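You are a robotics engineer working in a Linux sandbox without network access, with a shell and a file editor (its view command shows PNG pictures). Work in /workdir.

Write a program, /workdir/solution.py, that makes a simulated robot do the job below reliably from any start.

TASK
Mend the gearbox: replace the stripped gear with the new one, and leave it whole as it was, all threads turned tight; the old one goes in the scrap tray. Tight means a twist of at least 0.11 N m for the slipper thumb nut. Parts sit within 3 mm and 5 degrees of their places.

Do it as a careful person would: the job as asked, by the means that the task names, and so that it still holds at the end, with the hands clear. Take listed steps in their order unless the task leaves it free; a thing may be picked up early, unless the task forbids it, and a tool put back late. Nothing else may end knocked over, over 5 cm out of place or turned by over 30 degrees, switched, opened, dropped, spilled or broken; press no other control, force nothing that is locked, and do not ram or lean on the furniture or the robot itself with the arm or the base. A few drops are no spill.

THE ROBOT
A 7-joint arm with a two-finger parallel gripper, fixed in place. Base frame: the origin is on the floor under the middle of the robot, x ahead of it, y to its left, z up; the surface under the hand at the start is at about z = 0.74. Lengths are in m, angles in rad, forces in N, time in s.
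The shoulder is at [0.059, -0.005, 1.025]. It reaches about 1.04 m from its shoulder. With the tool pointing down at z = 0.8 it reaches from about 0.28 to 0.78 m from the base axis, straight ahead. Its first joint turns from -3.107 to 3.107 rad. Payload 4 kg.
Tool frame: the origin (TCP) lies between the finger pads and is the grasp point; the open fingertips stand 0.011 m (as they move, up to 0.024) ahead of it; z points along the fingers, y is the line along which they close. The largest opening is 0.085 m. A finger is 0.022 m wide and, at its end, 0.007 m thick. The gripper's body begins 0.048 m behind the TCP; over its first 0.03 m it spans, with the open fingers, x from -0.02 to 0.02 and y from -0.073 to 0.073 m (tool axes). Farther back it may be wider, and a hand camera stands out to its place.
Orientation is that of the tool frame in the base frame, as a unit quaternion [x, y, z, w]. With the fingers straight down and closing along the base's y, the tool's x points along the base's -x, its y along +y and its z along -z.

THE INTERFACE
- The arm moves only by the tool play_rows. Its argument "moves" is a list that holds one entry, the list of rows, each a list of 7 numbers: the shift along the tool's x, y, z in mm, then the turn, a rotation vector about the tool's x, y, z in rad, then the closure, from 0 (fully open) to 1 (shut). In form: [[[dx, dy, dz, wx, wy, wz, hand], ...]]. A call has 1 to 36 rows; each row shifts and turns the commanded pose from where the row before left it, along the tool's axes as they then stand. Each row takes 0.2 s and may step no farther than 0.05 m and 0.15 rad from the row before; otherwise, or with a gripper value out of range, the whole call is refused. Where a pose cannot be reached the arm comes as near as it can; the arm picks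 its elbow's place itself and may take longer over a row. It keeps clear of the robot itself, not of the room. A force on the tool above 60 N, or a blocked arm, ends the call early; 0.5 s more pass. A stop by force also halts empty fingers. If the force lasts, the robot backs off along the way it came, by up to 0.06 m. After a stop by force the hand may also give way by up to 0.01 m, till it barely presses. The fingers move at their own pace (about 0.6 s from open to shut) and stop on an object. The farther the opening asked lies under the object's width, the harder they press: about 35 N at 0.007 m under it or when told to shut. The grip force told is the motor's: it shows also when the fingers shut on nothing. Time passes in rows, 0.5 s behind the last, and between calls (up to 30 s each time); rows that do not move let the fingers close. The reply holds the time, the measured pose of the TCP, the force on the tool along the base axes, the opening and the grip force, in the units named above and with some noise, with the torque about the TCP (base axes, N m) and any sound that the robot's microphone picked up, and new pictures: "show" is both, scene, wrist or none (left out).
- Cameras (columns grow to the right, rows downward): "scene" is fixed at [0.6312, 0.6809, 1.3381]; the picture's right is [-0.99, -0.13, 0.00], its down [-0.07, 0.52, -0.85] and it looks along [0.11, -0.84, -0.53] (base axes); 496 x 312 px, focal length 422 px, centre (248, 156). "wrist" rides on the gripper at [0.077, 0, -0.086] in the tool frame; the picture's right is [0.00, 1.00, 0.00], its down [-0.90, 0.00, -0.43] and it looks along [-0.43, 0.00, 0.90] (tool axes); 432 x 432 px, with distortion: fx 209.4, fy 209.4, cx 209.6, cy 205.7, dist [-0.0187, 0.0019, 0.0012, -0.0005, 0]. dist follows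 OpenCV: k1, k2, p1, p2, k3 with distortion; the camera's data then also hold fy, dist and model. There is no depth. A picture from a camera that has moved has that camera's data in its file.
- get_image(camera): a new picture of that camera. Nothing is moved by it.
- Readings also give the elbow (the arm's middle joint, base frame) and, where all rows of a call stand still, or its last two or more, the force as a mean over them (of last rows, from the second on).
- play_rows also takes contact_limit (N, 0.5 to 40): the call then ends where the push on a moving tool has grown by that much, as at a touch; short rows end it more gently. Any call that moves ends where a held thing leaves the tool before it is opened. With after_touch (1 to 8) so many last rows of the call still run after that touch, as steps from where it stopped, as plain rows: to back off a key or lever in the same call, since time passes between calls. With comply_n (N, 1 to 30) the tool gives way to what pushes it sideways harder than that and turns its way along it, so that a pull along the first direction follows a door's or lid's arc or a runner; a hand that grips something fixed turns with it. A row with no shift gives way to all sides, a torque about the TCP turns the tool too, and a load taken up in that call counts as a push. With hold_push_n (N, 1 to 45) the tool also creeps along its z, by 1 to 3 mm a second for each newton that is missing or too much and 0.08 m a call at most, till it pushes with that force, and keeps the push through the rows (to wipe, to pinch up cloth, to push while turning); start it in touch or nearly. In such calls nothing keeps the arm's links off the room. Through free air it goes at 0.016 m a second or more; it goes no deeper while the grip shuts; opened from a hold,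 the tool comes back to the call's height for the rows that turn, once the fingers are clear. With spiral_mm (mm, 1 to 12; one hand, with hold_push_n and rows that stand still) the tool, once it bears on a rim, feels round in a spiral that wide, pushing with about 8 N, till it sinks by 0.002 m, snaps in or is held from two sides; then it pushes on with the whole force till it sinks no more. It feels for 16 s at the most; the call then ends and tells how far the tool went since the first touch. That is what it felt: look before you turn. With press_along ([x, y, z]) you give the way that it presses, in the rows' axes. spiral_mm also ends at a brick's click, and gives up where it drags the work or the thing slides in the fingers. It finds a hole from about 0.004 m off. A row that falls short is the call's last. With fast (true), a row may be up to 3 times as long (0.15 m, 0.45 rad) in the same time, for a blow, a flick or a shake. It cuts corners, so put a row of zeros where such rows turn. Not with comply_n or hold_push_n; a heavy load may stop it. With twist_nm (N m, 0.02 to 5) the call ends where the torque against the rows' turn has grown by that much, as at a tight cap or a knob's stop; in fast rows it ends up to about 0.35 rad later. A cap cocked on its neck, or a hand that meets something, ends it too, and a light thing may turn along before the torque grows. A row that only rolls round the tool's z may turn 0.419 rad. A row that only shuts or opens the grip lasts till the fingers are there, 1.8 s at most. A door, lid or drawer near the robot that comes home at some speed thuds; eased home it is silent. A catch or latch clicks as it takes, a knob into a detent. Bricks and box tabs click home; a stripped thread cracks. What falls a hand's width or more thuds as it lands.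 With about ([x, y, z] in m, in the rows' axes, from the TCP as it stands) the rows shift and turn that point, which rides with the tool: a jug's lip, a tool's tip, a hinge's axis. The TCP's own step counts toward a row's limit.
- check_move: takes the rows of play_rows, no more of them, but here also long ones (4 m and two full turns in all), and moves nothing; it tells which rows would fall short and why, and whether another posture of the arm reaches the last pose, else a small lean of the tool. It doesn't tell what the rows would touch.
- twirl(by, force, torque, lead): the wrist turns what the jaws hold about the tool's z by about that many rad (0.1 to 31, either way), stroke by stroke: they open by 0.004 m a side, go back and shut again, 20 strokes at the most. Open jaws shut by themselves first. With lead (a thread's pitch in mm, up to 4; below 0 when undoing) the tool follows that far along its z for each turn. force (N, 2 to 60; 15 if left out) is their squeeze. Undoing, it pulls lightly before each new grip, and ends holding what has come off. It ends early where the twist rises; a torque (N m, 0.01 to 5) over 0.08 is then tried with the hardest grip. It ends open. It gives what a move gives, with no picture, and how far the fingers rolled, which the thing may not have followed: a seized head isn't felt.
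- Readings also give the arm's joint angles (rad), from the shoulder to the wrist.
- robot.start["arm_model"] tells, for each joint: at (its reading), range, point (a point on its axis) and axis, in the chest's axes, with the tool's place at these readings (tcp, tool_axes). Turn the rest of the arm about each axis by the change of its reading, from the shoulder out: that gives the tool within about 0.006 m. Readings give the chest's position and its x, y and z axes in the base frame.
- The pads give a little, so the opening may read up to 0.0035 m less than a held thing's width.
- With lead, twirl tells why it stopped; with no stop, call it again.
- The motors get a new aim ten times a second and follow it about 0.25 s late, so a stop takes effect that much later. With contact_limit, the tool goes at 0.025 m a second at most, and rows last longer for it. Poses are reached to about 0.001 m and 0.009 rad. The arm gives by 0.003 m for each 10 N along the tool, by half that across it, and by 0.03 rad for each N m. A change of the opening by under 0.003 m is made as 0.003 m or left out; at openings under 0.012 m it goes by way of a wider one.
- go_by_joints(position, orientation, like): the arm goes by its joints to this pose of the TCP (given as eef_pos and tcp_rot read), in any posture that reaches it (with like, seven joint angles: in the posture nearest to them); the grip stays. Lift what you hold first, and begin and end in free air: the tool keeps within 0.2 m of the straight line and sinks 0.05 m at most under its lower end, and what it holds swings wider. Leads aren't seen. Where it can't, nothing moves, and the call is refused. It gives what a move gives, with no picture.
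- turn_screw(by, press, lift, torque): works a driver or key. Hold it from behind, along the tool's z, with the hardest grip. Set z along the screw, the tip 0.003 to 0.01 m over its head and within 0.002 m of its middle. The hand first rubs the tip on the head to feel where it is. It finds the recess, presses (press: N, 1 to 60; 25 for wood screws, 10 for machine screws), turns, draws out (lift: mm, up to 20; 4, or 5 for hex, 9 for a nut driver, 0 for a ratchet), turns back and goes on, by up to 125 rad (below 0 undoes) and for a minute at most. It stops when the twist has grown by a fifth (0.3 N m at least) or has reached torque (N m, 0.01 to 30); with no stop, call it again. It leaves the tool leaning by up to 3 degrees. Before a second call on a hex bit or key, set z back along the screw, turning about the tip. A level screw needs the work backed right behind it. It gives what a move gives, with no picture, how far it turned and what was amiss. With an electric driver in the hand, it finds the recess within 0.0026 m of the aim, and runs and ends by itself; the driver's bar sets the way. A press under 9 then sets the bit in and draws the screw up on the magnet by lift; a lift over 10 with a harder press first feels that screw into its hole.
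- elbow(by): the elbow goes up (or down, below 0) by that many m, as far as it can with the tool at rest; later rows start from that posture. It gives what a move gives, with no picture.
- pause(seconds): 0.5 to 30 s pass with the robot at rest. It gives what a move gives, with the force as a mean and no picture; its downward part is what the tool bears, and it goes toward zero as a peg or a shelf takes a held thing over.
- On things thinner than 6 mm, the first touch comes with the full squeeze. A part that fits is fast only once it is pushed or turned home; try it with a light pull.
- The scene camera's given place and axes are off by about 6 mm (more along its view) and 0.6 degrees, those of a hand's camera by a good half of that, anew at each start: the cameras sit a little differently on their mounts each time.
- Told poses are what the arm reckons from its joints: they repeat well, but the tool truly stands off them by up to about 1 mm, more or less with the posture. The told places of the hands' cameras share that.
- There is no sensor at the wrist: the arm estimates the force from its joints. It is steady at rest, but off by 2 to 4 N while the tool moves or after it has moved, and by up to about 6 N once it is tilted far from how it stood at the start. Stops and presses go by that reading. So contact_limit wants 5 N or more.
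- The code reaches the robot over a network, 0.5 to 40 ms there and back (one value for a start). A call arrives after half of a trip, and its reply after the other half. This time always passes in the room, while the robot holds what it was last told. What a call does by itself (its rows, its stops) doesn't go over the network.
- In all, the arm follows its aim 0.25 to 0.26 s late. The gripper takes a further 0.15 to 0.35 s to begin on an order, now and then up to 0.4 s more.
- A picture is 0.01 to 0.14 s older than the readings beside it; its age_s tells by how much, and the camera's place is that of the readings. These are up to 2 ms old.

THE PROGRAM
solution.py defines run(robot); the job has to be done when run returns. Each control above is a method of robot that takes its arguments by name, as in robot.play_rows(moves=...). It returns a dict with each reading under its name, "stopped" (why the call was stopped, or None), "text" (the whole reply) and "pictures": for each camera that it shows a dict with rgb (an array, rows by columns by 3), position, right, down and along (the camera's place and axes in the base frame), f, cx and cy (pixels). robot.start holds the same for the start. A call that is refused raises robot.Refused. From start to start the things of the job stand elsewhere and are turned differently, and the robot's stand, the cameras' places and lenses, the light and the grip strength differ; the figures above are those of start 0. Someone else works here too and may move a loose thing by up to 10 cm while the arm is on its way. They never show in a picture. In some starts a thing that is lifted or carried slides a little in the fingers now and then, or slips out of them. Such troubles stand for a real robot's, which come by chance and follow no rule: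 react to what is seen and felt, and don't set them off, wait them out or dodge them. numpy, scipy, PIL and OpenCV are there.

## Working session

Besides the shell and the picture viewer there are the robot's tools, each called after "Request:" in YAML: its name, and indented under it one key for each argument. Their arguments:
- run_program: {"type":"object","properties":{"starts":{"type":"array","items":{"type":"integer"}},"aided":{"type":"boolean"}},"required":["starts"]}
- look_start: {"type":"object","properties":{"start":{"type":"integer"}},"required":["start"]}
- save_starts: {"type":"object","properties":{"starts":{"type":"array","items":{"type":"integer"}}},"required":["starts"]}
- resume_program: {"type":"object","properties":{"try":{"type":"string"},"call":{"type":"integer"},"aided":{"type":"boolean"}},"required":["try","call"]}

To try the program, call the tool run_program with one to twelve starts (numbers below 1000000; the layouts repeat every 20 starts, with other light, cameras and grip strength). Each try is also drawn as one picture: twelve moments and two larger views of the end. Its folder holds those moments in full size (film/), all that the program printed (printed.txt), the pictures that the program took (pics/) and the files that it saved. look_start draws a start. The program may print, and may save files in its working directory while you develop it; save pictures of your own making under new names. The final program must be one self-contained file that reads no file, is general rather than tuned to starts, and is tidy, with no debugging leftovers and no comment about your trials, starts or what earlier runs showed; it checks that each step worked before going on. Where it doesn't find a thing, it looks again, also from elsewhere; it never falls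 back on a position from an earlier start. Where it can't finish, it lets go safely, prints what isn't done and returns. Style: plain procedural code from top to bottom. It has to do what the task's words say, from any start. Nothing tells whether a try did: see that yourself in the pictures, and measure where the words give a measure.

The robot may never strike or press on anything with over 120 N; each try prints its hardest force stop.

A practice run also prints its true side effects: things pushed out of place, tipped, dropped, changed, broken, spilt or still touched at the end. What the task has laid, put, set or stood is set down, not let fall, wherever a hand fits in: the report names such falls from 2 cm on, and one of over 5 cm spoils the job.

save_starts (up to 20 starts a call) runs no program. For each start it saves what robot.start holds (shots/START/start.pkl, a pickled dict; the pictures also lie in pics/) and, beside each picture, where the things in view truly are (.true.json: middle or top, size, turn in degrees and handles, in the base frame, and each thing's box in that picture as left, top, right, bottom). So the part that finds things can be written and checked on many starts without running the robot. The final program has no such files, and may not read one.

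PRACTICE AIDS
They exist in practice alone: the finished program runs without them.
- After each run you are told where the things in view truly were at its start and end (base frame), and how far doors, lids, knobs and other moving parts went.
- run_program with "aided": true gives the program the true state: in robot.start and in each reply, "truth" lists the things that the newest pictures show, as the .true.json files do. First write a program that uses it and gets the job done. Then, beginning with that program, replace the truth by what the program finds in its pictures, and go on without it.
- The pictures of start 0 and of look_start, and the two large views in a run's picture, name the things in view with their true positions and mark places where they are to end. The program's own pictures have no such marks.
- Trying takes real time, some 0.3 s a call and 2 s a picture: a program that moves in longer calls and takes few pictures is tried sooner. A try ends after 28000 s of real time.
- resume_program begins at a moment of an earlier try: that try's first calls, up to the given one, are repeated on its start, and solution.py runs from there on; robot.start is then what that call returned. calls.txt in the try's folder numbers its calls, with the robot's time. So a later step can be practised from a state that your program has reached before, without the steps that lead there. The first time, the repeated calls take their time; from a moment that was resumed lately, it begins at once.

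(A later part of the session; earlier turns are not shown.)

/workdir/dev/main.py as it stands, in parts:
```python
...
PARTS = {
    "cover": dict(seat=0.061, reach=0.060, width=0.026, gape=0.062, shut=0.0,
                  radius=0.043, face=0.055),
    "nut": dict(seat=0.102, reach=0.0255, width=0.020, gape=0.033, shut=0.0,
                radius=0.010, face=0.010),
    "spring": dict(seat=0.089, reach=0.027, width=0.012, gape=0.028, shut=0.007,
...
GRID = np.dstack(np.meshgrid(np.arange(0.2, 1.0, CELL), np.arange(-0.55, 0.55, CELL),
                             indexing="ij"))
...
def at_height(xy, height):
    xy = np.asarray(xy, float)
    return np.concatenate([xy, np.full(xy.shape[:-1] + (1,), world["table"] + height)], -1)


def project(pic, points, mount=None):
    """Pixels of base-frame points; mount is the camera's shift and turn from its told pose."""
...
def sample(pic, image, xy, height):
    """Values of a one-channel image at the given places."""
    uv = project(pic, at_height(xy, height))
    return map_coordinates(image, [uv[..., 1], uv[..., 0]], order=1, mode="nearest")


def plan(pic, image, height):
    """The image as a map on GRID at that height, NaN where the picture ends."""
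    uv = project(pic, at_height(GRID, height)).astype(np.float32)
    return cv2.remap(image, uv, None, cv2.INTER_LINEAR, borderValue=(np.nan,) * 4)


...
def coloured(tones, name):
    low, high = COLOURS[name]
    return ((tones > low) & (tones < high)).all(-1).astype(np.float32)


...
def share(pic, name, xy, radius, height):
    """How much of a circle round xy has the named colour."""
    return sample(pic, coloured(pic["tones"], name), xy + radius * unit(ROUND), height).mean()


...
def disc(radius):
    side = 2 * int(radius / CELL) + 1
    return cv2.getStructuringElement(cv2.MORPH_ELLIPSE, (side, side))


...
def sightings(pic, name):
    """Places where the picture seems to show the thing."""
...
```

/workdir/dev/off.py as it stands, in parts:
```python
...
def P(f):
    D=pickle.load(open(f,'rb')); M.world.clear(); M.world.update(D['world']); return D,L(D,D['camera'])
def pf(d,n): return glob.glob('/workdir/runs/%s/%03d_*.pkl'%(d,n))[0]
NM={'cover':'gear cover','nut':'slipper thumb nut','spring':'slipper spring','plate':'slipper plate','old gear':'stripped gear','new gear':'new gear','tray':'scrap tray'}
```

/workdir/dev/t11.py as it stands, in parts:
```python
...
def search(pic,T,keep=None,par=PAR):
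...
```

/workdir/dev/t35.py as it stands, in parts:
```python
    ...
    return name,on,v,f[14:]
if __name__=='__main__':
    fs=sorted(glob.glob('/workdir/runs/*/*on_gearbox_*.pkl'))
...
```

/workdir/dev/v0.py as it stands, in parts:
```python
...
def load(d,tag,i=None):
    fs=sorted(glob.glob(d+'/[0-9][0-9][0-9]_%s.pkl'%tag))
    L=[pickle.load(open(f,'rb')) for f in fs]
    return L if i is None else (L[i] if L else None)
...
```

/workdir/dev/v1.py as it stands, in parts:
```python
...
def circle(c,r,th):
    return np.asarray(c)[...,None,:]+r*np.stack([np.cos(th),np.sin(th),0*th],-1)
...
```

Request:
run_program:
  starts: [180,181,182,185,186,187]
  aided: true

```text
start 180: the program ran to its end; ended at 2252 s after 1335 calls; force stops 0; side effects: none; picture: runs/031_start180/film.png
truly, at the start (base frame, m): new gear middle [0.725, 0.155, 0.761], turned -90.0 degrees; slipper plate middle [0.74, 0.0, 0.823], turned -90.0 degrees; slipper thumb nut middle [0.74, 0.0, 0.847], turned -90.0 degrees; gear cover middle [0.74, -0.008, 0.828], turned -90.0 degrees; stripped gear middle [0.74, 0.0, 0.815], turned -90.0 degrees; scrap tray top [0.73, -0.185, 0.744], turned -90.0 degrees
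truly, at the end (base frame, m): new gear middle [0.725, 0.155, 0.761], turned -90.0 degrees; slipper plate middle [0.74, 0.0, 0.823], turned -90.0 degrees; slipper spring middle [0.74, 0.0, 0.835], turned -90.0 degrees; slipper thumb nut middle [0.571, 0.005, 0.75], turned 141.0 degrees; gear cover middle [0.615, -0.038, 0.767], turned -90.0 degrees; stripped gear middle [0.74, 0.0, 0.815], turned -90.0 degrees; scrap tray top [0.73, -0.185, 0.744], turned -90.0 degrees; scrap tray middle [0.73, -0.185, 0.754], turned -90.0 degrees
nut cover (array([-163.,    0.,   10.]), 90): nut: the fingers can't get round it
nut: the nut wasn't found
nut: the nut wasn't found
nut: the nut wasn't found
nut: the nut wasn't found
nut: the nut wasn't found
nut: the nut wasn't found
nut: the nut wasn't found
Stopped: no success with the nut in 8 tries. Not done: park the nut, park the spring, park the plate, scrap the old gear, put on the new gear, put on the plate, put on the spring, put on the nut, put on the cover

start 181: the program ran to its end; ended at 1960 s after 1089 calls; force stops 0; side effects: none; picture: runs/031_start181/film.png
truly, at the start (base frame, m): new gear middle [0.625, 0.055, 0.761], turned -90.0 degrees; slipper plate middle [0.64, -0.1, 0.823], turned -90.0 degrees; slipper thumb nut middle [0.64, -0.1, 0.847], turned -90.0 degrees; gear cover middle [0.64, -0.108, 0.828], turned -90.0 degrees; stripped gear middle [0.64, -0.1, 0.815], turned -90.0 degrees; scrap tray top [0.63, -0.285, 0.744], turned -90.0 degrees
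truly, at the end (base frame, m): new gear middle [0.625, 0.055, 0.761], turned -90.0 degrees; slipper plate middle [0.64, -0.1, 0.823], turned -90.0 degrees; slipper spring middle [0.554, 0.041, 0.746], turned -90.0 degrees; slipper thumb nut middle [0.523, -0.169, 0.745], turned 165.0 degrees; gear cover middle [0.517, -0.057, 0.767], turned -90.0 degrees; stripped gear middle [0.64, -0.1, 0.815], turned -90.0 degrees; scrap tray top [0.63, -0.285, 0.744], turned -90.0 degrees; scrap tray middle [0.63, -0.285, 0.754], turned -90.0 degrees; leaflet middle [0.929, -0.209, 0.873], turned -97.0 degrees
nut base (array([-59.,  -5.,  10.]), 90): nut: the fingers can't get round it
nut: the nut wasn't found
-> None 391 calls
nut tray setup it isn't in the fingers
nut: the fingers can't get round it
-> 180 181 calls
spring cover (array([-156.,   65.,    6.]), 90): -> 90 37 calls
spring base (array([-57.,   3.,   6.]), 90): -> 90 42 calls

start 182: the program ran to its end; ended at 3937 s after 2376 calls; force stops 0; side effects: none; picture: runs/031_start182/film.png
truly, at the start (base frame, m): new gear middle [0.575, 0.055, 0.761], turned -90.0 degrees; slipper plate middle [0.59, -0.1, 0.823], turned -90.0 degrees; slipper thumb nut middle [0.59, -0.1, 0.847], turned -90.0 degrees; gear cover middle [0.59, -0.108, 0.828], turned -90.0 degrees; stripped gear middle [0.59, -0.1, 0.815], turned -90.0 degrees; scrap tray top [0.58, -0.285, 0.744], turned -90.0 degrees
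truly, at the end (base frame, m): new gear middle [0.545, 0.059, 0.752], turned -86.0 degrees; slipper plate middle [0.59, -0.101, 0.823], turned -91.0 degrees; slipper spring middle [0.524, -0.272, 0.746], turned -4.0 degrees; slipper thumb nut middle [0.474, -0.032, 0.745], turned 15.0 degrees; gear cover middle [0.474, -0.159, 0.767], turned -91.0 degrees; stripped gear middle [0.59, -0.1, 0.815], turned -90.0 degrees; scrap tray top [0.58, -0.285, 0.744], turned -90.0 degrees; scrap tray middle [0.58, -0.285, 0.754], turned -90.0 degrees; leaflet middle [0.837, -0.196, 0.873], turned -97.0 degrees
nut stand (array([-57., 153.,  10.]), 90): nut: the fingers can't get round it
-> 180 166 calls
nut base (array([-59.,  23.,  10.]), 90): nut: the fingers can't get round it
-> 180 157 calls
spring cover (array([-158.,  -44.,    6.]), 90): spring: the fingers can't get round it
spring: the fingers can't get round it
spring: the fingers can't get round it
spring: the fingers can't get round it
spring: the fingers can't get round it
-> 0 244 calls
spring tray (array([ -67., -172.,    6.]), 90): spring: the spring wasn't found
spring: the spring wasn't found
spring: the spring wasn't found
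spring: the spring wasn't found
spring: the spring wasn't found
spring: the spring wasn't found
spring: the spring wasn't found
spring: the spring wasn't found
Stopped: no success with the spring in 8 tries. Not done: park the spring, park the plate, scrap the old gear, put on the new gear, put on the plate, put on the spring, put on the nut, put on the cover

start 185: the program ran to its end; ended at 2127 s after 1147 calls; force stops 0; side effects: none; picture: runs/031_start185/film.png
truly, at the start (base frame, m): new gear middle [0.625, 0.105, 0.761], turned -90.0 degrees; slipper plate middle [0.64, -0.05, 0.823], turned -90.0 degrees; slipper thumb nut middle [0.64, -0.05, 0.847], turned -90.0 degrees; gear cover middle [0.64, -0.058, 0.828], turned -90.0 degrees; stripped gear middle [0.64, -0.05, 0.815], turned -90.0 degrees; scrap tray top [0.63, -0.235, 0.744], turned -90.0 degrees; scrap tray middle [0.63, -0.235, 0.754], turned -90.0 degrees
truly, at the end (base frame, m): new gear middle [0.59, 0.105, 0.748], turned -105.0 degrees; slipper plate middle [0.64, -0.05, 0.823], turned -90.0 degrees; slipper spring middle [0.475, -0.071, 0.746], turned 21.0 degrees; slipper thumb nut middle [0.524, -0.119, 0.745], turned 45.0 degrees; gear cover middle [0.511, 0.0, 0.767], turned -86.0 degrees; stripped gear middle [0.64, -0.05, 0.815], turned -90.0 degrees; scrap tray middle [0.63, -0.235, 0.754], turned -90.0 degrees; leaflet middle [0.904, -0.113, 0.873], turned -85.0 degrees
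nut cover setup the nut wasn't found
nut: the nut wasn't found
nut: the nut wasn't found
-> 0 454 calls
nut stand (array([-56., 151.,  10.]), 90): nut: the fingers can't get round it
-> 180 143 calls
no place stand
spring cover setup something is in the way
-> 0 82 calls

start 186: the program ran to its end; ended at 2113 s after 1281 calls; force stops 0; side effects: none; picture: runs/031_start186/film.png
truly, at the start (base frame, m): new gear middle [0.575, 0.205, 0.761], turned -90.0 degrees; slipper plate middle [0.59, 0.05, 0.823], turned -90.0 degrees; slipper spring middle [0.59, 0.05, 0.835], turned -90.0 degrees; slipper thumb nut middle [0.59, 0.05, 0.847], turned -90.0 degrees; gear cover middle [0.59, 0.042, 0.828], turned -90.0 degrees; stripped gear middle [0.59, 0.05, 0.815], turned -90.0 degrees; scrap tray top [0.58, -0.135, 0.744], turned -90.0 degrees
truly, at the end (base frame, m): new gear middle [0.575, 0.205, 0.761], turned -90.0 degrees; slipper plate middle [0.59, 0.05, 0.823], turned -90.0 degrees; slipper spring middle [0.59, 0.05, 0.835], turned -90.0 degrees; slipper thumb nut middle [0.49, -0.045, 0.75], turned -90.0 degrees; gear cover middle [0.459, 0.077, 0.767], turned -90.0 degrees; stripped gear middle [0.59, 0.05, 0.815], turned -90.0 degrees; scrap tray top [0.58, -0.135, 0.744], turned -90.0 degrees; scrap tray middle [0.58, -0.135, 0.754], turned -90.0 degrees
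nut base (array([-57., -16.,  10.]), 90): nut: the fingers can't get round it
nut: the nut wasn't found
nut: the nut wasn't found
nut: the nut wasn't found
nut: the nut wasn't found
nut: the nut wasn't found
nut: the nut wasn't found
nut: the nut wasn't found
Stopped: no success with the nut in 8 tries. Not done: park the nut, park the spring, park the plate, scrap the old gear, put on the new gear, put on the plate, put on the spring, put on the nut, put on the cover

start 187: the program ran to its end; ended at 2975 s after 1769 calls; force stops 0; side effects: none; picture: runs/031_start187/film.png
truly, at the start (base frame, m): new gear middle [0.675, 0.155, 0.761], turned -90.0 degrees; slipper plate middle [0.69, 0.0, 0.823], turned -90.0 degrees; slipper thumb nut middle [0.69, 0.0, 0.847], turned -90.0 degrees; gear cover middle [0.69, -0.008, 0.828], turned -90.0 degrees; stripped gear middle [0.69, 0.0, 0.815], turned -90.0 degrees; scrap tray top [0.68, -0.185, 0.744], turned -90.0 degrees; scrap tray middle [0.68, -0.185, 0.754], turned -90.0 degrees
truly, at the end (base frame, m): new gear middle [0.675, 0.155, 0.761], turned -90.0 degrees; slipper plate middle [0.69, 0.0, 0.823], turned -90.0 degrees; slipper spring middle [0.625, -0.232, 0.746], turned -179.0 degrees; slipper thumb nut middle [0.589, -0.089, 0.745], turned -45.0 degrees; gear cover middle [0.558, 0.015, 0.767], turned -90.0 degrees; stripped gear middle [0.69, 0.0, 0.815], turned -90.0 degrees; scrap tray top [0.68, -0.185, 0.744], turned -90.0 degrees; scrap tray middle [0.68, -0.185, 0.754], turned -90.0 degrees; leaflet middle [0.866, 0.111, 0.873], turned -86.0 degrees
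nut stand setup the nut wasn't found
nut: it isn't in the fingers
-> 0 161 calls
nut base (array([-58., -38.,  10.]), 90): nut: the fingers can't get round it
nut: it isn't in the fingers
-> 180 215 calls
spring tray (array([ -65., -233.,    6.]), 90): spring: the spring wasn't found
spring: the spring wasn't found
spring: the spring wasn't found
spring: the spring wasn't found
spring: the spring wasn't found
spring: the spring wasn't found
spring: the spring wasn't found
spring: the spring wasn't found
Stopped: no success with the spring in 8 tries. Not done: park the spring, park the plate, scrap the old gear, put on the new gear, put on the plate, put on the spring, put on the nut, put on the cover
```

```bash
cd /workdir; grep -n "!!" runs/031_start186/log.txt | head -4 | cut -c1-150; awk '/!!.*get round/{on=1} on' runs/031_start186/log.txt | grep -v "^    lower 0.0\|roomiest\|set_opening\|regain_pose" | cut -c1-170 | sed -n 1,60p
```

```text
140:   !! #223 stand_up the fingers can't get round it [0.5336, 0.0323, 0.8094] 0.0333 0.1 stopped in row 3: the force on the tool changed by as much 
224:   !! #394 pick_up the nut wasn't found [0.4835, 0.0261, 0.9252] 0.0335 0.1 None []
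294:   !! #549 pick_up the nut wasn't found [0.484, 0.0255, 0.9246] 0.0505 0.0 None []
363:   !! #698 pick_up the nut wasn't found [0.4827, 0.0246, 0.9248] 0.0505 0.2 None []
   !! #223 stand_up the fingers can't get round it [0.5336, 0.0323, 0.8094] 0.0333 0.1 stopped in row 3: the force on the tool changed by as much as was asked; the comman
#228 pic 046 wrist on_gearbox_nut 
    on_gearbox False
#232 pic 047 wrist inspect-view_from_nut 
#236 pic 048 wrist how_it_lies-view_from_nut 
#240 pic 049 wrist how_it_lies-view_from_nut 
#244 pic 050 wrist how_it_lies-view_from_nut 
    resting_pose nut {'xy': [534.0, 33.2], 'foot': 0.0, 'tilt': 90.0, 'heading': 82.5, 'fit': 346.5}
    inspect nut {'xy': [534.0, 33.2], 'foot': 0.0, 'tilt': 90.0, 'heading': 82.5, 'fit': 346.5}
#245 pic 051 wrist pull_clear-room_on_mat_nut 
#246 pic 052 wrist approach-room_on_mat_nut 
#251 play_rows pick_up>pull_clear>approach>reach_down>lower>move {'contact_limit': 8} t 636.0 p [0.5272, 0.0345, 0.7648] F [-0.5, 0.5, 0.2] Tz 0.11 o 0.0335 g 0.0 
    lower 0.8
   ahead -6.90 turn -90.0
#256 pic 053 wrist free_spot-room_on_mat_nut ['nut [0.596, 0.05, 0.876] -7.0 90']
    free_spot [489.5 -40. ]
#260 play_rows pick_up>pull_clear>park>set_down>touch_down>move {'contact_limit': 6} t 655.2 p [0.4902, -0.0388, 0.7645] F [1.9, -2.0, 2.8] Tz 0.05 o 0.01 g 42.6 ['touch'
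    touch_down -0.3
#266 pic 054 wrist inspect-view_from_nut ['nut [0.49, -0.045, 0.75] -90.0 90']
    inspect nut None
#270 pic 055 wrist locate-candidates_nut 
#271 pic 056 scene locate-candidates_nut 
#275 pic 057 wrist inspect-view_from_nut 
    inspect nut None
#279 pic 058 wrist inspect-view_from_nut 
    inspect nut None
#283 pic 059 wrist locate-candidates_nut 
#284 pic 060 scene locate-candidates_nut 
#288 pic 061 wrist inspect-view_from_nut 
    inspect nut None
#292 pic 062 wrist inspect-view_from_nut 
    inspect nut None
#296 pic 063 wrist locate-candidates_nut 
#297 pic 064 scene locate-candidates_nut 
#301 pic 065 wrist inspect-view_from_nut 
    inspect nut None
#305 pic 066 wrist locate-candidates_nut 
#306 pic 067 scene locate-candidates_nut 
#310 pic 068 wrist inspect-view_from_nut 
    inspect nut None
#314 pic 069 wrist locate-candidates_nut 
#315 pic 070 scene locate-candidates_nut 
#319 pic 071 wrist inspect-view_from_nut 
    inspect nut None
#323 pic 072 wrist locate-candidates_nut 
#324 pic 073 scene locate-candidates_nut 
#328 pic 074 wrist inspect-view_from_nut 
    inspect nut None
#332 pic 075 wrist inspect-view_from_nut 
    inspect nut None
#336 pic 076 wrist locate-candidates_nut 
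#337 pic 077 scene locate-candidates_nut 
#341 pic 078 wrist inspect-view_from_nut 
    inspect nut None
#345 pic 079 wrist inspect-view_from_nut 
    inspect nut None
#349 pic 080 wrist locate-candidates_nut 
#350 pic 081 scene locate-candidates_nut 
#354 pic 082 wrist inspect-view_from_nut 
    inspect nut None
```

```bash
cd /workdir; cat dev/off.py; for s in 180 181 185 187; do echo == $s; grep "resting_pose\|!!" runs/031_start$s/log.txt | cut -c1-130 | head -9; done
```

```text
from v0 import *
import main as M
np.set_printoptions(suppress=True,precision=2,linewidth=200)
C=pickle.load(open('/workdir/dev/calib.pkl','rb'))
class Fake:
    def __init__(s,pic): s.pic=pic
    def get_image(s,camera): return {'pictures':{camera:s.pic}}
def L(D,cam='wrist'): return M.look(Fake(D['pic']),cam)
def setup(d,cal=True):
    M.world.clear(); M.world.update(table=0.74,mat={},mount=np.zeros(6))
    p=L(load(d,'over',0))
    if cal: M.world['mount']=C[d,0][:6].copy()
    return p
def P(f):
    D=pickle.load(open(f,'rb')); M.world.clear(); M.world.update(D['world']); return D,L(D,D['camera'])
def pf(d,n): return glob.glob('/workdir/runs/%s/%03d_*.pkl'%(d,n))[0]
NM={'cover':'gear cover','nut':'slipper thumb nut','spring':'slipper spring','plate':'slipper plate','old gear':'stripped gear','new gear':'new gear','tray':'scrap tray'}
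== 180
    resting_pose nut {'xy': [478.8, 75.2], 'foot': 0.0, 'tilt': 90.0, 'heading': 90.0, 'fit': 494.8}
    resting_pose cover {'xy': [606.3, -24.2], 'foot': 0.0, 'tilt': 0.0, 'heading': 270.0, 'fit': 512.1}
    resting_pose nut {'xy': [577.0, -0.6], 'foot': 0.0, 'tilt': 90.0, 'heading': 45.0, 'fit': 475.5}
   !! #242 stand_up the fingers can't get round it [0.577, -0.0004, 0.7864] 0.0329 0.0 stopped in row 3: the force on the tool cha
   !! #390 pick_up the nut wasn't found [0.5712, 0.0752, 0.8208] 0.0496 0.2 None []
   !! #548 pick_up the nut wasn't found [0.5726, 0.0754, 0.8232] 0.0496 0.0 None []
   !! #704 pick_up the nut wasn't found [0.5746, 0.0773, 0.8195] 0.0496 0.0 None []
   !! #870 pick_up the nut wasn't found [0.5734, 0.0758, 0.824] 0.0496 0.1 None []
   !! #1012 pick_up the nut wasn't found [0.5731, 0.0761, 0.8199] 0.0496 0.1 None []
== 181
    resting_pose nut {'xy': [384.5, -133.8], 'foot': 0.0, 'tilt': 90.0, 'heading': 82.5, 'fit': 425.4}
    resting_pose nut {'xy': [581.5, -106.8], 'foot': 0.0, 'tilt': 90.0, 'heading': 82.5, 'fit': 355.2}
   !! #305 stand_up the fingers can't get round it [0.58, -0.1051, 0.802] 0.032 0.2 stopped in row 3: the force on the tool change
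   !! #423 pick_up the nut wasn't found [0.3608, -0.2206, 0.8902] 0.0505 0.1 None []
    resting_pose nut {'xy': [581.5, -106.8], 'foot': 0.0, 'tilt': 90.0, 'heading': 82.5, 'fit': 341.9}
    resting_pose nut {'xy': [528.2, -187.3], 'foot': 0.0, 'tilt': 90.0, 'heading': 180.0, 'fit': 533.0}
    resting_pose nut {'xy': [384.5, -132.3], 'foot': 0.0, 'tilt': 90.0, 'heading': 82.5, 'fit': 452.9}
   !! #707 check_hold it isn't in the fingers [0.561, -0.3043, 0.8898] 0.0 26.8 stopped in row 15: the held thing left the tool; t
    resting_pose nut {'xy': [567.2, -285.8], 'foot': 0.0, 'tilt': 90.0, 'heading': 75.0, 'fit': 318.8}
== 185
   !! #442 pick_up the nut wasn't found [0.3827, -0.0345, 0.8237] 0.0506 0.1 None []
   !! #595 pick_up the nut wasn't found [0.3829, -0.0345, 0.8237] 0.0506 0.1 None []
    resting_pose nut {'xy': [385.8, -119.3], 'foot': 0.0, 'tilt': 90.0, 'heading': 90.0, 'fit': 515.8}
    resting_pose nut {'xy': [383.8, -119.8], 'foot': 0.0, 'tilt': 90.0, 'heading': 90.0, 'fit': 506.4}
    resting_pose nut {'xy': [585.8, 100.7], 'foot': 0.0, 'tilt': 90.0, 'heading': 82.5, 'fit': 371.3}
   !! #839 stand_up the fingers can't get round it [0.5869, 0.1001, 0.7794] 0.0336 0.1 stopped in row 3: the force on the tool cha
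    resting_pose nut {'xy': [584.5, 100.7], 'foot': 0.0, 'tilt': 90.0, 'heading': 90.0, 'fit': 407.9}
    resting_pose nut {'xy': [528.8, -157.0], 'foot': 0.0, 'tilt': 90.0, 'heading': 180.0, 'fit': 538.6}
    resting_pose spring {'xy': [387.4, -94.9], 'foot': 0.0, 'tilt': 90.0, 'heading': 97.5, 'fit': 403.6}
== 187
    resting_pose nut {'xy': [433.8, -87.3], 'foot': 0.0, 'tilt': 90.0, 'heading': 97.5, 'fit': 431.3}
   !! #333 check_hold it isn't in the fingers [0.5887, -0.0875, 0.8902] 0.0 27.5 stopped in row 8: the held thing left the tool; t
    resting_pose nut {'xy': [433.0, -85.8], 'foot': 0.0, 'tilt': 90.0, 'heading': 90.0, 'fit': 430.7}
    resting_pose nut {'xy': [633.5, -36.3], 'foot': 0.0, 'tilt': 90.0, 'heading': 90.0, 'fit': 292.3}
   !! #478 stand_up the fingers can't get round it [0.6335, -0.0356, 0.7847] 0.0325 0.0 stopped in row 3: the force on the tool ch
    resting_pose nut {'xy': [633.5, -36.3], 'foot': 0.0, 'tilt': 90.0, 'heading': 97.5, 'fit': 304.4}
    resting_pose nut {'xy': [587.2, 118.0], 'foot': 0.0, 'tilt': 90.0, 'heading': 7.5, 'fit': 436.5}
   !! #570 check_hold it isn't in the fingers [0.4323, 0.0938, 0.8036] 0.0 27.3 stopped in row 5: the held thing left the tool; th
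    resting_pose nut {'xy': [435.0, 95.7], 'foot': 0.0, 'tilt': 90.0, 'heading': 90.0, 'fit': 419.1}
```

```bash
cd /workdir/dev; cat > t20.py <<'E'
from off import *
import cv2
out=[]
def show(d,n,xy,h=.01,half=45):
    D,p=P(pf(d,n)); uv=M.project(p,M.at_height(np.array(xy),h)).astype(int)
    rgb=np.pad(p['rgb'],((half,half),(half,half),(0,0))); m=np.pad(M.coloured(p['tones'],'nut'),half)
    a=rgb[uv[1]:uv[1]+2*half,uv[0]:uv[0]+2*half]; b=np.dstack([m[uv[1]:uv[1]+2*half,uv[0]:uv[0]+2*half]*255]*3)
    t=p['tones'][uv[1]-4:uv[1]+5,uv[0]-4:uv[0]+5].reshape(-1,3)
    print(d,n,D['camera'],np.percentile(t,[10,50,90],axis=0).T.round(2).tolist(),[np.round(s,3) for s in M.sightings(p,'nut')])
    out.append(cv2.resize(np.vstack([a,b]).astype(np.uint8),None,fx=2.3,fy=2.3,interpolation=cv2.INTER_NEAREST))
show('031_start186',54,(.49,-.045)); show('031_start186',55,(.49,-.045)); show('031_start186',59,(.49,-.045))
import re
for s,xy in ((180,(.571,.005)),(185,(.385,-.119)),(181,(.581,-.106))):
    L_=open('/workdir/runs/031_start%d/log.txt'%s).read().split('\n')
    k=[i for i,l in enumerate(L_) if 'inspect nut None' in l][0]
    print('\n'.join(l[:120] for l in L_[k-4:k+1]))
    n=[int(re.search(r'pic (\d+)',l).group(1)) for l in L_[:k] if ' pic ' in l][-1]
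    show('031_start%d'%s,n,xy)
cv2.imwrite('/workdir/m1.png',np.hstack(out)[...,::-1])
E
python t20.py
```

```text
031_start186 54 wrist [[0.27, 0.29, 0.31], [-0.8, -0.72, -0.59], [-0.46, -0.11, -0.03]] []
031_start186 55 wrist [[0.19, 0.24, 0.37], [-0.75, -0.6, -0.42], [-0.9, 0.17, 0.51]] [array([ 0.49, -0.04])]
031_start186 59 wrist [[0.21, 0.29, 0.31], [-0.81, -0.7, -0.48], [-0.32, -0.21, -0.14]] [array([ 0.49, -0.05])]
#175 play_rows on_gearbox>set_opening  t 495.9 p [0.7391, 0.0003, 0.8899] F [-0.7, -0.3, 1.3] Tz 0.14 o 0.0505 g 0.0 
#176 pic 033 wrist on_gearbox_nut 
    on_gearbox False
#180 pic 034 wrist inspect-view_from_nut 
    inspect nut None
031_start180 34 wrist [[0.11, 0.18, 0.25], [-0.6, -0.3, -0.16], [-0.0, 0.37, 0.66]] []
    lower 1.3
#120 play_rows lay_against>tip_over>release>set_opening  t 387.1 p [0.3849, -0.0973, 0.7623] F [-1.5, -0.2, 2.4] Tz 0.49
#123 go_by_joints lay_against>locate>inspect>view_from>travel>regain_pose>go_by_joints  t 397.1 p [0.3839, -0.0962, 0.89
#127 pic 022 wrist inspect-view_from_nut ['nut [0.385, -0.119, 0.75] -180.0 90']
    inspect nut None
031_start185 22 wrist [[0.26, 0.29, 0.31], [-0.92, -0.77, -0.62], [-0.38, -0.16, 0.14]] []
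    lower 0.2
#120 play_rows lay_against>tip_over>release>set_opening  t 395.7 p [0.3842, -0.1125, 0.7607] F [-1.4, -0.8, 1.2] Tz 0.36
#123 go_by_joints lay_against>locate>inspect>view_from>travel>regain_pose>go_by_joints  t 405.6 p [0.3835, -0.1127, 0.89
#127 pic 022 wrist inspect-view_from_nut ['nut [0.384, -0.134, 0.75] -179.0 90']
    inspect nut None
031_start181 22 wrist [[0.17, 0.2, 0.22], [-0.28, -0.25, -0.2], [-1.56, -1.52, -1.42]] []Traceback (most recent call last):
  File "/workdir/dev/t20.py", line 18, in <module>
    show('031_start%d'%s,n,xy)
    ~~~~^^^^^^^^^^^^^^^^^^^^^^
  File "/workdir/dev/t20.py", line 10, in show
    out.append(cv2.resize(np.vstack([a,b]).astype(np.uint8),None,fx=2.3,fy=2.3,interpolation=cv2.INTER_NEAREST))
               ~~~~~~~~~~^^^^^^^^^^^^^^^^^^^^^^^^^^^^^^^^^^^^^^^^^^^^^^^^^^^^^^^^^^^^^^^^^^^^^^^^^^^^^^^^^^^^^^
cv2.error: OpenCV(4.12.0) /io/opencv/modules/imgproc/src/resize.cpp:4208: error: (-215:Assertion failed) !ssize.empty() in function 'resize'
```

View /workdir/m1.png

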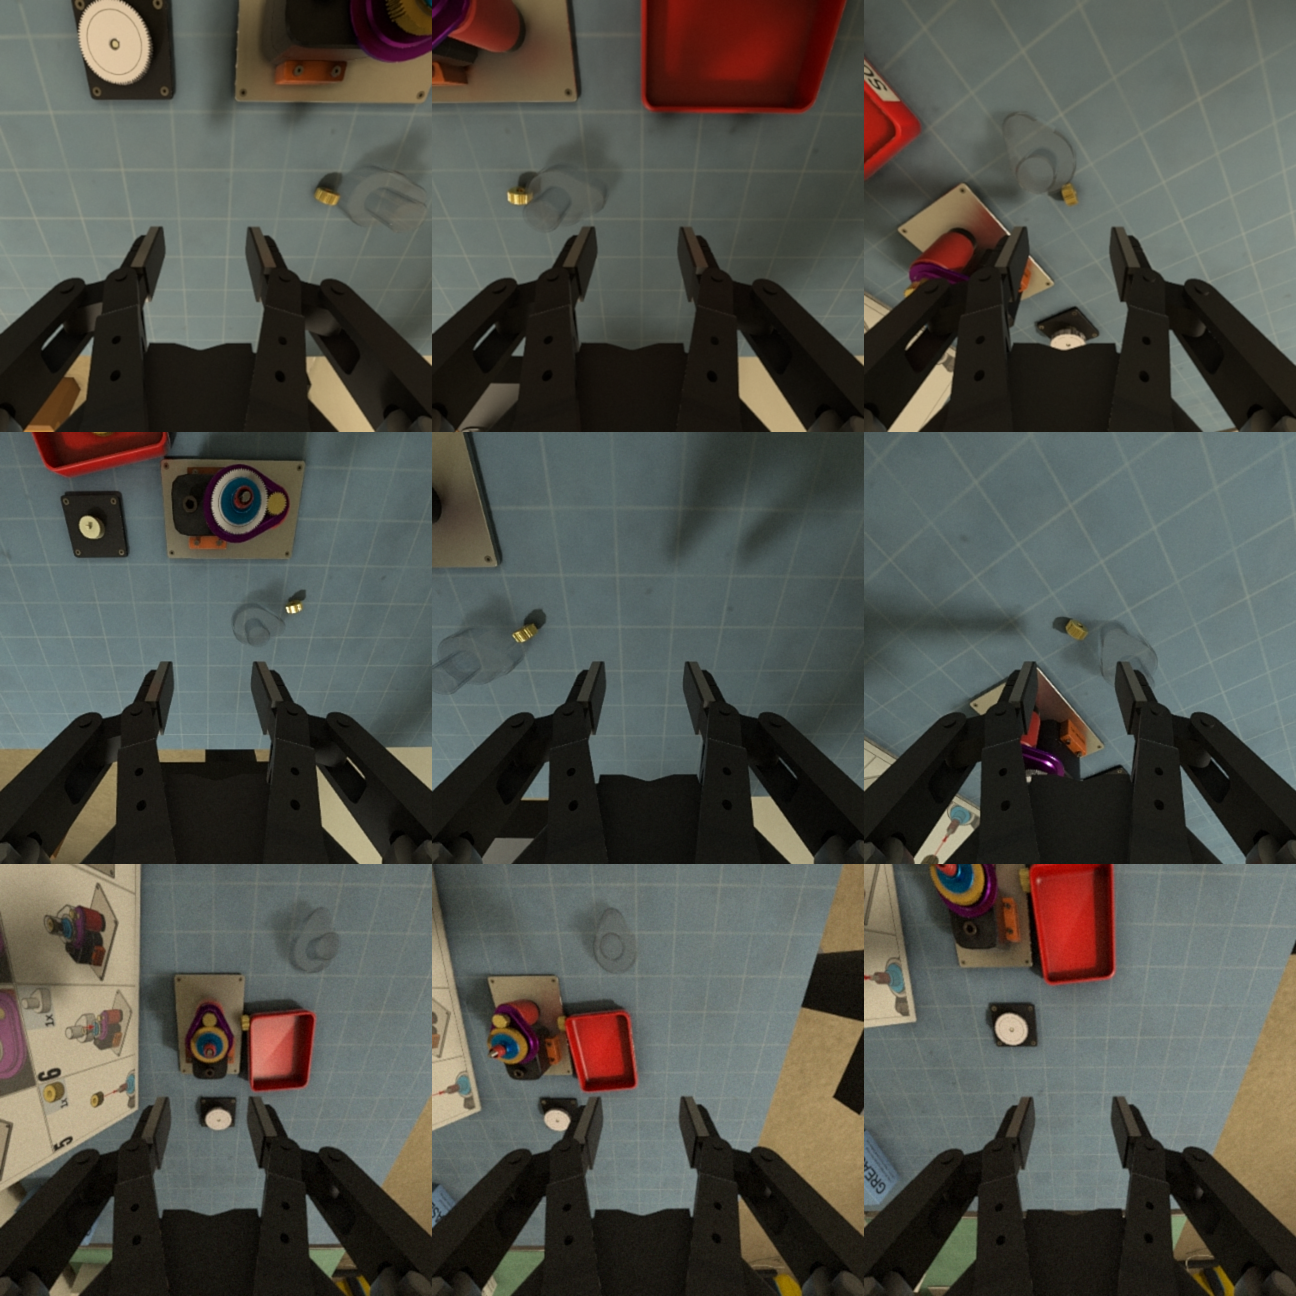

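```bash
cd /workdir/dev; cat > t20.py <<'E'
from off import *
import cv2,re
out=[]
def show(d,n,xy,name='nut',h=.01,half=45):
    D,p=P(pf(d,n)); uv=np.clip(M.project(p,M.at_height(np.array(xy),h)).astype(int),0,431)
    rgb=np.pad(p['rgb'],((half,half),(half,half),(0,0))); m=np.pad(M.coloured(p['tones'],name),half)
    a=rgb[uv[1]:uv[1]+2*half,uv[0]:uv[0]+2*half]; b=np.dstack([m[uv[1]:uv[1]+2*half,uv[0]:uv[0]+2*half]*255]*3)
    mask=M.coloured(M.plan(p,p['tones'],h),name).astype(np.uint8); mask=cv2.morphologyEx(mask,cv2.MORPH_CLOSE,M.disc(.002))
    for o in cv2.findContours(mask,cv2.RETR_EXTERNAL,cv2.CHAIN_APPROX_NONE)[0]:
        (c,r),size,_=cv2.minAreaRect(o); q=M.GRID[0,0]+M.CELL*np.array([r,c])
        if np.linalg.norm(q-xy)<.02: print(d,n,'size mm',(np.sort(size)+1)*M.CELL*1e3,'ringed',M.share(p,'mat',q,2*M.PARTS[name]['radius']+.012,0))
    out.append(cv2.resize(np.vstack([a,b]).astype(np.uint8),None,fx=2,fy=2,interpolation=cv2.INTER_NEAREST))
show('031_start186',54,(.49,-.045)); show('031_start185',22,(.385,-.119)); show('031_start181',22,(.384,-.134))
for s,xy,name in ((180,(.571,.005),'nut'),(181,(.581,-.106),'nut'),(182,(.524,-.272),'spring'),(187,(.625,-.232),'spring')):
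    L_=open('/workdir/runs/031_start%d/log.txt'%s).read().split('\n')
    k=[i for i,l in enumerate(L_) if "%s wasn't found"%name in l][0]
    k=[i for i,l in enumerate(L_[:k]) if 'on_gearbox False' in l][-1]
    n=[int(re.search(r'pic (\d+)',l).group(1)) for l in L_[k:] if ' pic ' in l][0]
    show('031_start%d'%s,n,xy,name)
cv2.imwrite('/workdir/m1.png',np.hstack(out)[...,::-1])
E
python t20.py
```

```text
031_start186 54 size mm [10.5 18. ] ringed 1.0
031_start185 22 size mm [10.5 21. ] ringed 1.0
031_start181 22 size mm [10.5 19.5] ringed 1.0
031_start180 54 size mm [5.74 8.92] ringed 1.0
031_start180 54 size mm [ 4.8 11.1] ringed 1.0
031_start180 54 size mm [2.56 9.99] ringed 1.0
031_start181 75 size mm [10.5 19.5] ringed 0.6041667
```

View /workdir/m1.png

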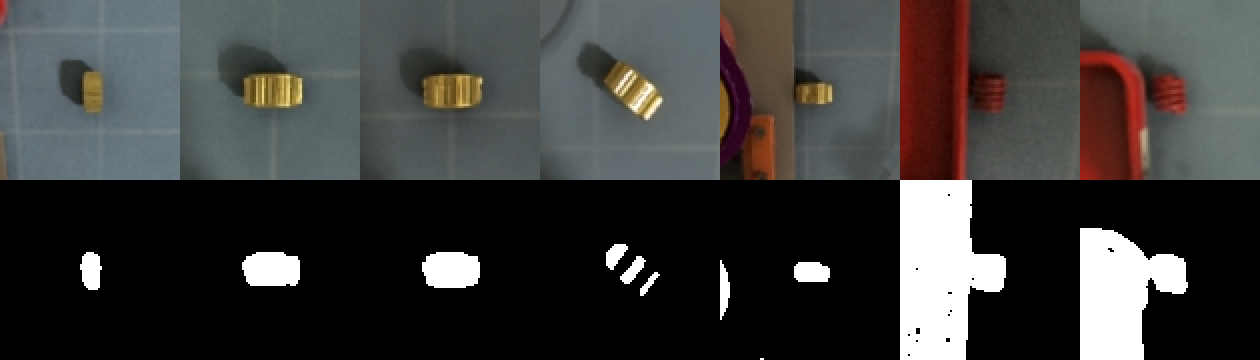

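```bash
cd /workdir/dev; for s in 182 185; do grep -n "'new gear \[" ../runs/031_start$s/log.txt | cut -c1-200 | head -6; done
cat > t21.py <<'E'
from off import *
import cv2,random,collections
from multiprocessing import Pool
cv2.setNumThreads(1)
def patches(pic,name,sides,height,gaps,hat=None):
    mask=M.coloured(M.plan(pic,pic['tones'],height),name).astype(np.uint8)
    mask=cv2.morphologyEx(mask,cv2.MORPH_CLOSE,M.disc(gaps))
    if hat: mask=cv2.morphologyEx(cv2.morphologyEx(mask,cv2.MORPH_TOPHAT,M.disc(hat)),cv2.MORPH_OPEN,M.disc(.002))
    found=[]
    for o in cv2.findContours(mask,cv2.RETR_EXTERNAL,cv2.CHAIN_APPROX_NONE)[0]:
        (c,r),size,_=cv2.minAreaRect(o); size=(np.sort(size)+1)*M.CELL
        if (size>.55*np.array(sides)).all() and (size<1.3*np.array(sides)+.01).all():
            xy=M.GRID[0,0]+M.CELL*np.array([r,c]); found.append((M.share(pic,'mat',xy,sides[1]+.012,0),xy))
    return [xy for g,xy in sorted(found,key=lambda f:-f[0]) if g>.3]
V={'nut':[((.02,.02),.002,None),((.015,.02),.002,None),((.015,.02),.003,None),((.015,.02),.0045,None)],'spring':[((.012,.012),.002,None),((.012,.012),.002,.012),((.012,.012),.002,.016)]}
def job(f):
    D,p=P(f); res=[]
    if 'shaft' not in D['world'] or not D.get('truth'): return res
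    for name in V:
        t=[t for t in D['truth'] if t['name']==NM[name] and 'centre' in t]
        if not t or t[0]['centre'][2]>.757 or D['held']==name: continue
        c=np.array(t[0]['centre']); u,v=M.project(p,c)
        if D['camera']=='wrist' and not(15<u<417 and 12<v<215): continue
        for k,(sides,gaps,hat) in enumerate(V[name]):
            s=patches(p,name,sides,M.PARTS[name]['face'],gaps,hat); d=[np.linalg.norm(x-c[:2]) for x in s]
            near=[x for x in d if x<.12]; tol=.012 if D['camera']=='wrist' else .03
            res.append((name,D['camera'],abs(t[0]['tilt']-90)<30,k,any(x<tol for x in d),bool(near) and near[0]>tol,sum(x>tol for x in d),f))
    return res
if __name__=='__main__':
    fs=sorted(glob.glob('/workdir/runs/02[5-9]_*/*.pkl')); random.seed(0); random.shuffle(fs); fs=fs[:1800]
    f2=sorted(glob.glob('/workdir/runs/031_*/*.pkl')); random.shuffle(f2); fs+=f2[:1200]
    R=[r for rs in Pool(8).map(job,fs,20) for r in rs]; pickle.dump(R,open('t21.pkl','wb'))
    G=collections.defaultdict(list)
    for r in R: G[r[:4]].append(r[4:7])
    for k in sorted(G): print(k,len(G[k]),'found, wrong first, false per pic',np.mean(G[k],0).round(3))
E
nproc; time python t21.py
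```

```text
2:#2 pic 000 wrist survey-find_gearbox_ ['new gear [0.575, 0.055, 0.761] -90.0 0', 'plate [0.59, -0.1, 0.823] -90.0 0', 'nut [0.59, -0.1, 0.847] -90.0 0', 'cover [0.59, -0.108, 0.828] -90.0 0', 'old g
127:#198 pic 037 wrist on_gearbox_nut ['new gear [0.545, 0.059, 0.752] -86.0 26', 'nut [0.474, 0.045, 0.75] -170.0 90']
2:#2 pic 000 wrist survey-find_gearbox_ ['new gear [0.625, 0.105, 0.761] -90.0 0', 'plate [0.64, -0.05, 0.823] -90.0 0', 'nut [0.64, -0.05, 0.847] -90.0 0', 'cover [0.64, -0.058, 0.828] -90.0 0', 'old
436:#844 pic 213 wrist on_gearbox_nut ['new gear [0.613, 0.107, 0.76] -88.0 34']
452:#872 pic 220 wrist free_spot-room_on_mat_nut ['new gear [0.59, 0.105, 0.748] -105.0 15', 'nut [0.645, -0.05, 0.874] 0.0 90']
2
('nut', 'scene', False, 0) 242 found, wrong first, false per pic [0.93 0.   0.11]
('nut', 'scene', False, 1) 242 found, wrong first, false per pic [0.93 0.   0.16]
('nut', 'scene', False, 2) 242 found, wrong first, false per pic [0.94 0.   0.1 ]
('nut', 'scene', False, 3) 242 found, wrong first, false per pic [0.94 0.   0.1 ]
('nut', 'scene', True, 0) 192 found, wrong first, false per pic [0.67 0.   0.12]
('nut', 'scene', True, 1) 192 found, wrong first, false per pic [0.69 0.   0.24]
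('nut', 'scene', True, 2) 192 found, wrong first, false per pic [0.69 0.01 0.25]
('nut', 'scene', True, 3) 192 found, wrong first, false per pic [0.69 0.01 0.25]
('nut', 'wrist', False, 0) 646 found, wrong first, false per pic [0.83 0.   0.02]
('nut', 'wrist', False, 1) 646 found, wrong first, false per pic [0.85 0.02 0.04]
('nut', 'wrist', False, 2) 646 found, wrong first, false per pic [0.86 0.02 0.04]
('nut', 'wrist', False, 3) 646 found, wrong first, false per pic [0.86 0.02 0.04]
('nut', 'wrist', True, 0) 496 found, wrong first, false per pic [0.43 0.   0.  ]
('nut', 'wrist', True, 1) 496 found, wrong first, false per pic [0.77 0.   0.01]
('nut', 'wrist', True, 2) 496 found, wrong first, false per pic [0.93 0.   0.01]
('nut', 'wrist', True, 3) 496 found, wrong first, false per pic [0.93 0.   0.01]
('spring', 'scene', False, 0) 129 found, wrong first, false per pic [0.94 0.   0.11]
('spring', 'scene', False, 1) 129 found, wrong first, false per pic [0.94 0.   0.7 ]
('spring', 'scene', False, 2) 129 found, wrong first, false per pic [0.94 0.   0.78]
('spring', 'scene', True, 0) 101 found, wrong first, false per pic [0.55 0.   1.2 ]
('spring', 'scene', True, 1) 101 found, wrong first, false per pic [1.   0.   1.93]
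('spring', 'scene', True, 2) 101 found, wrong first, false per pic [1.   0.   1.76]
('spring', 'wrist', False, 0) 333 found, wrong first, false per pic [1.   0.   0.04]
('spring', 'wrist', False, 1) 333 found, wrong first, false per pic [1.   0.   0.54]
('spring', 'wrist', False, 2) 333 found, wrong first, false per pic [1.   0.   0.48]
('spring', 'wrist', True, 0) 208 found, wrong first, false per pic [0.52 0.01 0.04]
('spring', 'wrist', True, 1) 208 found, wrong first, false per pic [0.98 0.02 0.8 ]
('spring', 'wrist', True, 2) 208 found, wrong first, false per pic [0.98 0.02 0.7 ]
real	3m29.096s
user	5m20.184s
sys	1m31.287s
```

```bash
cd /workdir/dev; awk '/spring \[0.432/{on=1} on' ../runs/031_start182/log.txt | grep "resting_pose\|!!\|roomiest\|  lower\|'spring \[\|'cover \[" | cut -c1-150 | head -36
cat > t22.py <<'E'
from t21 import *
R=pickle.load(open('t21.pkl','rb'))
out=[]
bad=[r for r in R if r[0]=='nut' and r[1]=='wrist' and r[3]==2 and r[5]][:7]
miss=[r for r in R if r[0]=='nut' and r[1]=='wrist' and r[3]==2 and not r[4] and not r[5]]; random.seed(1); miss=random.sample(miss,14)
for r in bad+miss:
    D,p=P(r[-1]); c=np.array([t for t in D['truth'] if t['name']==NM['nut'] and 'centre' in t][0]['centre'])
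    s=patches(p,'nut',(.015,.02),.01,.003); im=p['rgb'].astype(np.uint8).copy()
    for x in s: cv2.circle(im,tuple(M.project(p,M.at_height(x,.01)).astype(int)),16,(255,0,255),1)
    u,v=M.project(p,c).astype(int); cv2.circle(im,(u,v),22,(0,255,0),1)
    im=np.pad(im,((90,90),(90,90),(0,0))); out.append(im[v:v+180,u:u+180]); print(r[-1][14:],np.round((c-np.r_[D['world']['shaft'],.74])*1e3))
while len(out)%7: out.append(out[0]*0)
cv2.imwrite('/workdir/m1.png',np.vstack([np.hstack(out[i:i+7]) for i in range(0,len(out),7)])[...,::-1])
E
python t22.py
```

```text
027_start148/015_free_spot-room_on_mat_spring.pkl [-207.  -14.    5.]
029_start168/105_locate-candidates_nut.pkl [-50. -13.  16.]
026_start128/014_on_gearbox_spring.pkl [-205.  -15.    5.]
027_start148/030_on_gearbox_oldgear.pkl [-207.  -14.    5.]
026_start128/016_on_gearbox_plate.pkl [-205.  -15.    5.]
027_start148/019_on_gearbox_oldgear.pkl [-207.  -14.    5.]
027_start148/017_free_spot-room_on_mat_plate.pkl [-207.  -14.    5.]
025_start86/051_inspect-view_from_spring.pkl [-117.   65.    5.]
031_start187/138_free_lane-room_on_mat_nut.pkl [-256.   94.   10.]
031_start182/517_inspect-view_from_spring.pkl [-117.   68.    5.]
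031_start180/052_approach-room_on_mat_nut.pkl [-163.    0.   10.]
031_start182/206_inspect-view_from_spring.pkl [-117.   68.    5.]
029_start168/068_locate-candidates_nut.pkl [-50. -13.  16.]
029_start168/082_locate-candidates_nut.pkl [-50. -13.  16.]
028_start149/026_in_tray_oldgear.pkl [-113.  -75.    5.]
029_start168/092_on_gearbox_nut.pkl [-50. -13.  16.]
028_start146/033_in_tray_oldgear.pkl [-123.  -56.    5.]
029_start168/042_on_gearbox_nut.pkl [-50. -13.  16.]
031_start182/343_inspect-view_from_spring.pkl [-117.   68.    5.]
029_start168/111_locate-candidates_nut.pkl [-50. -13.  16.]
031_start180/217_inspect-view_from_nut.pkl [-169.    5.   10.]
```

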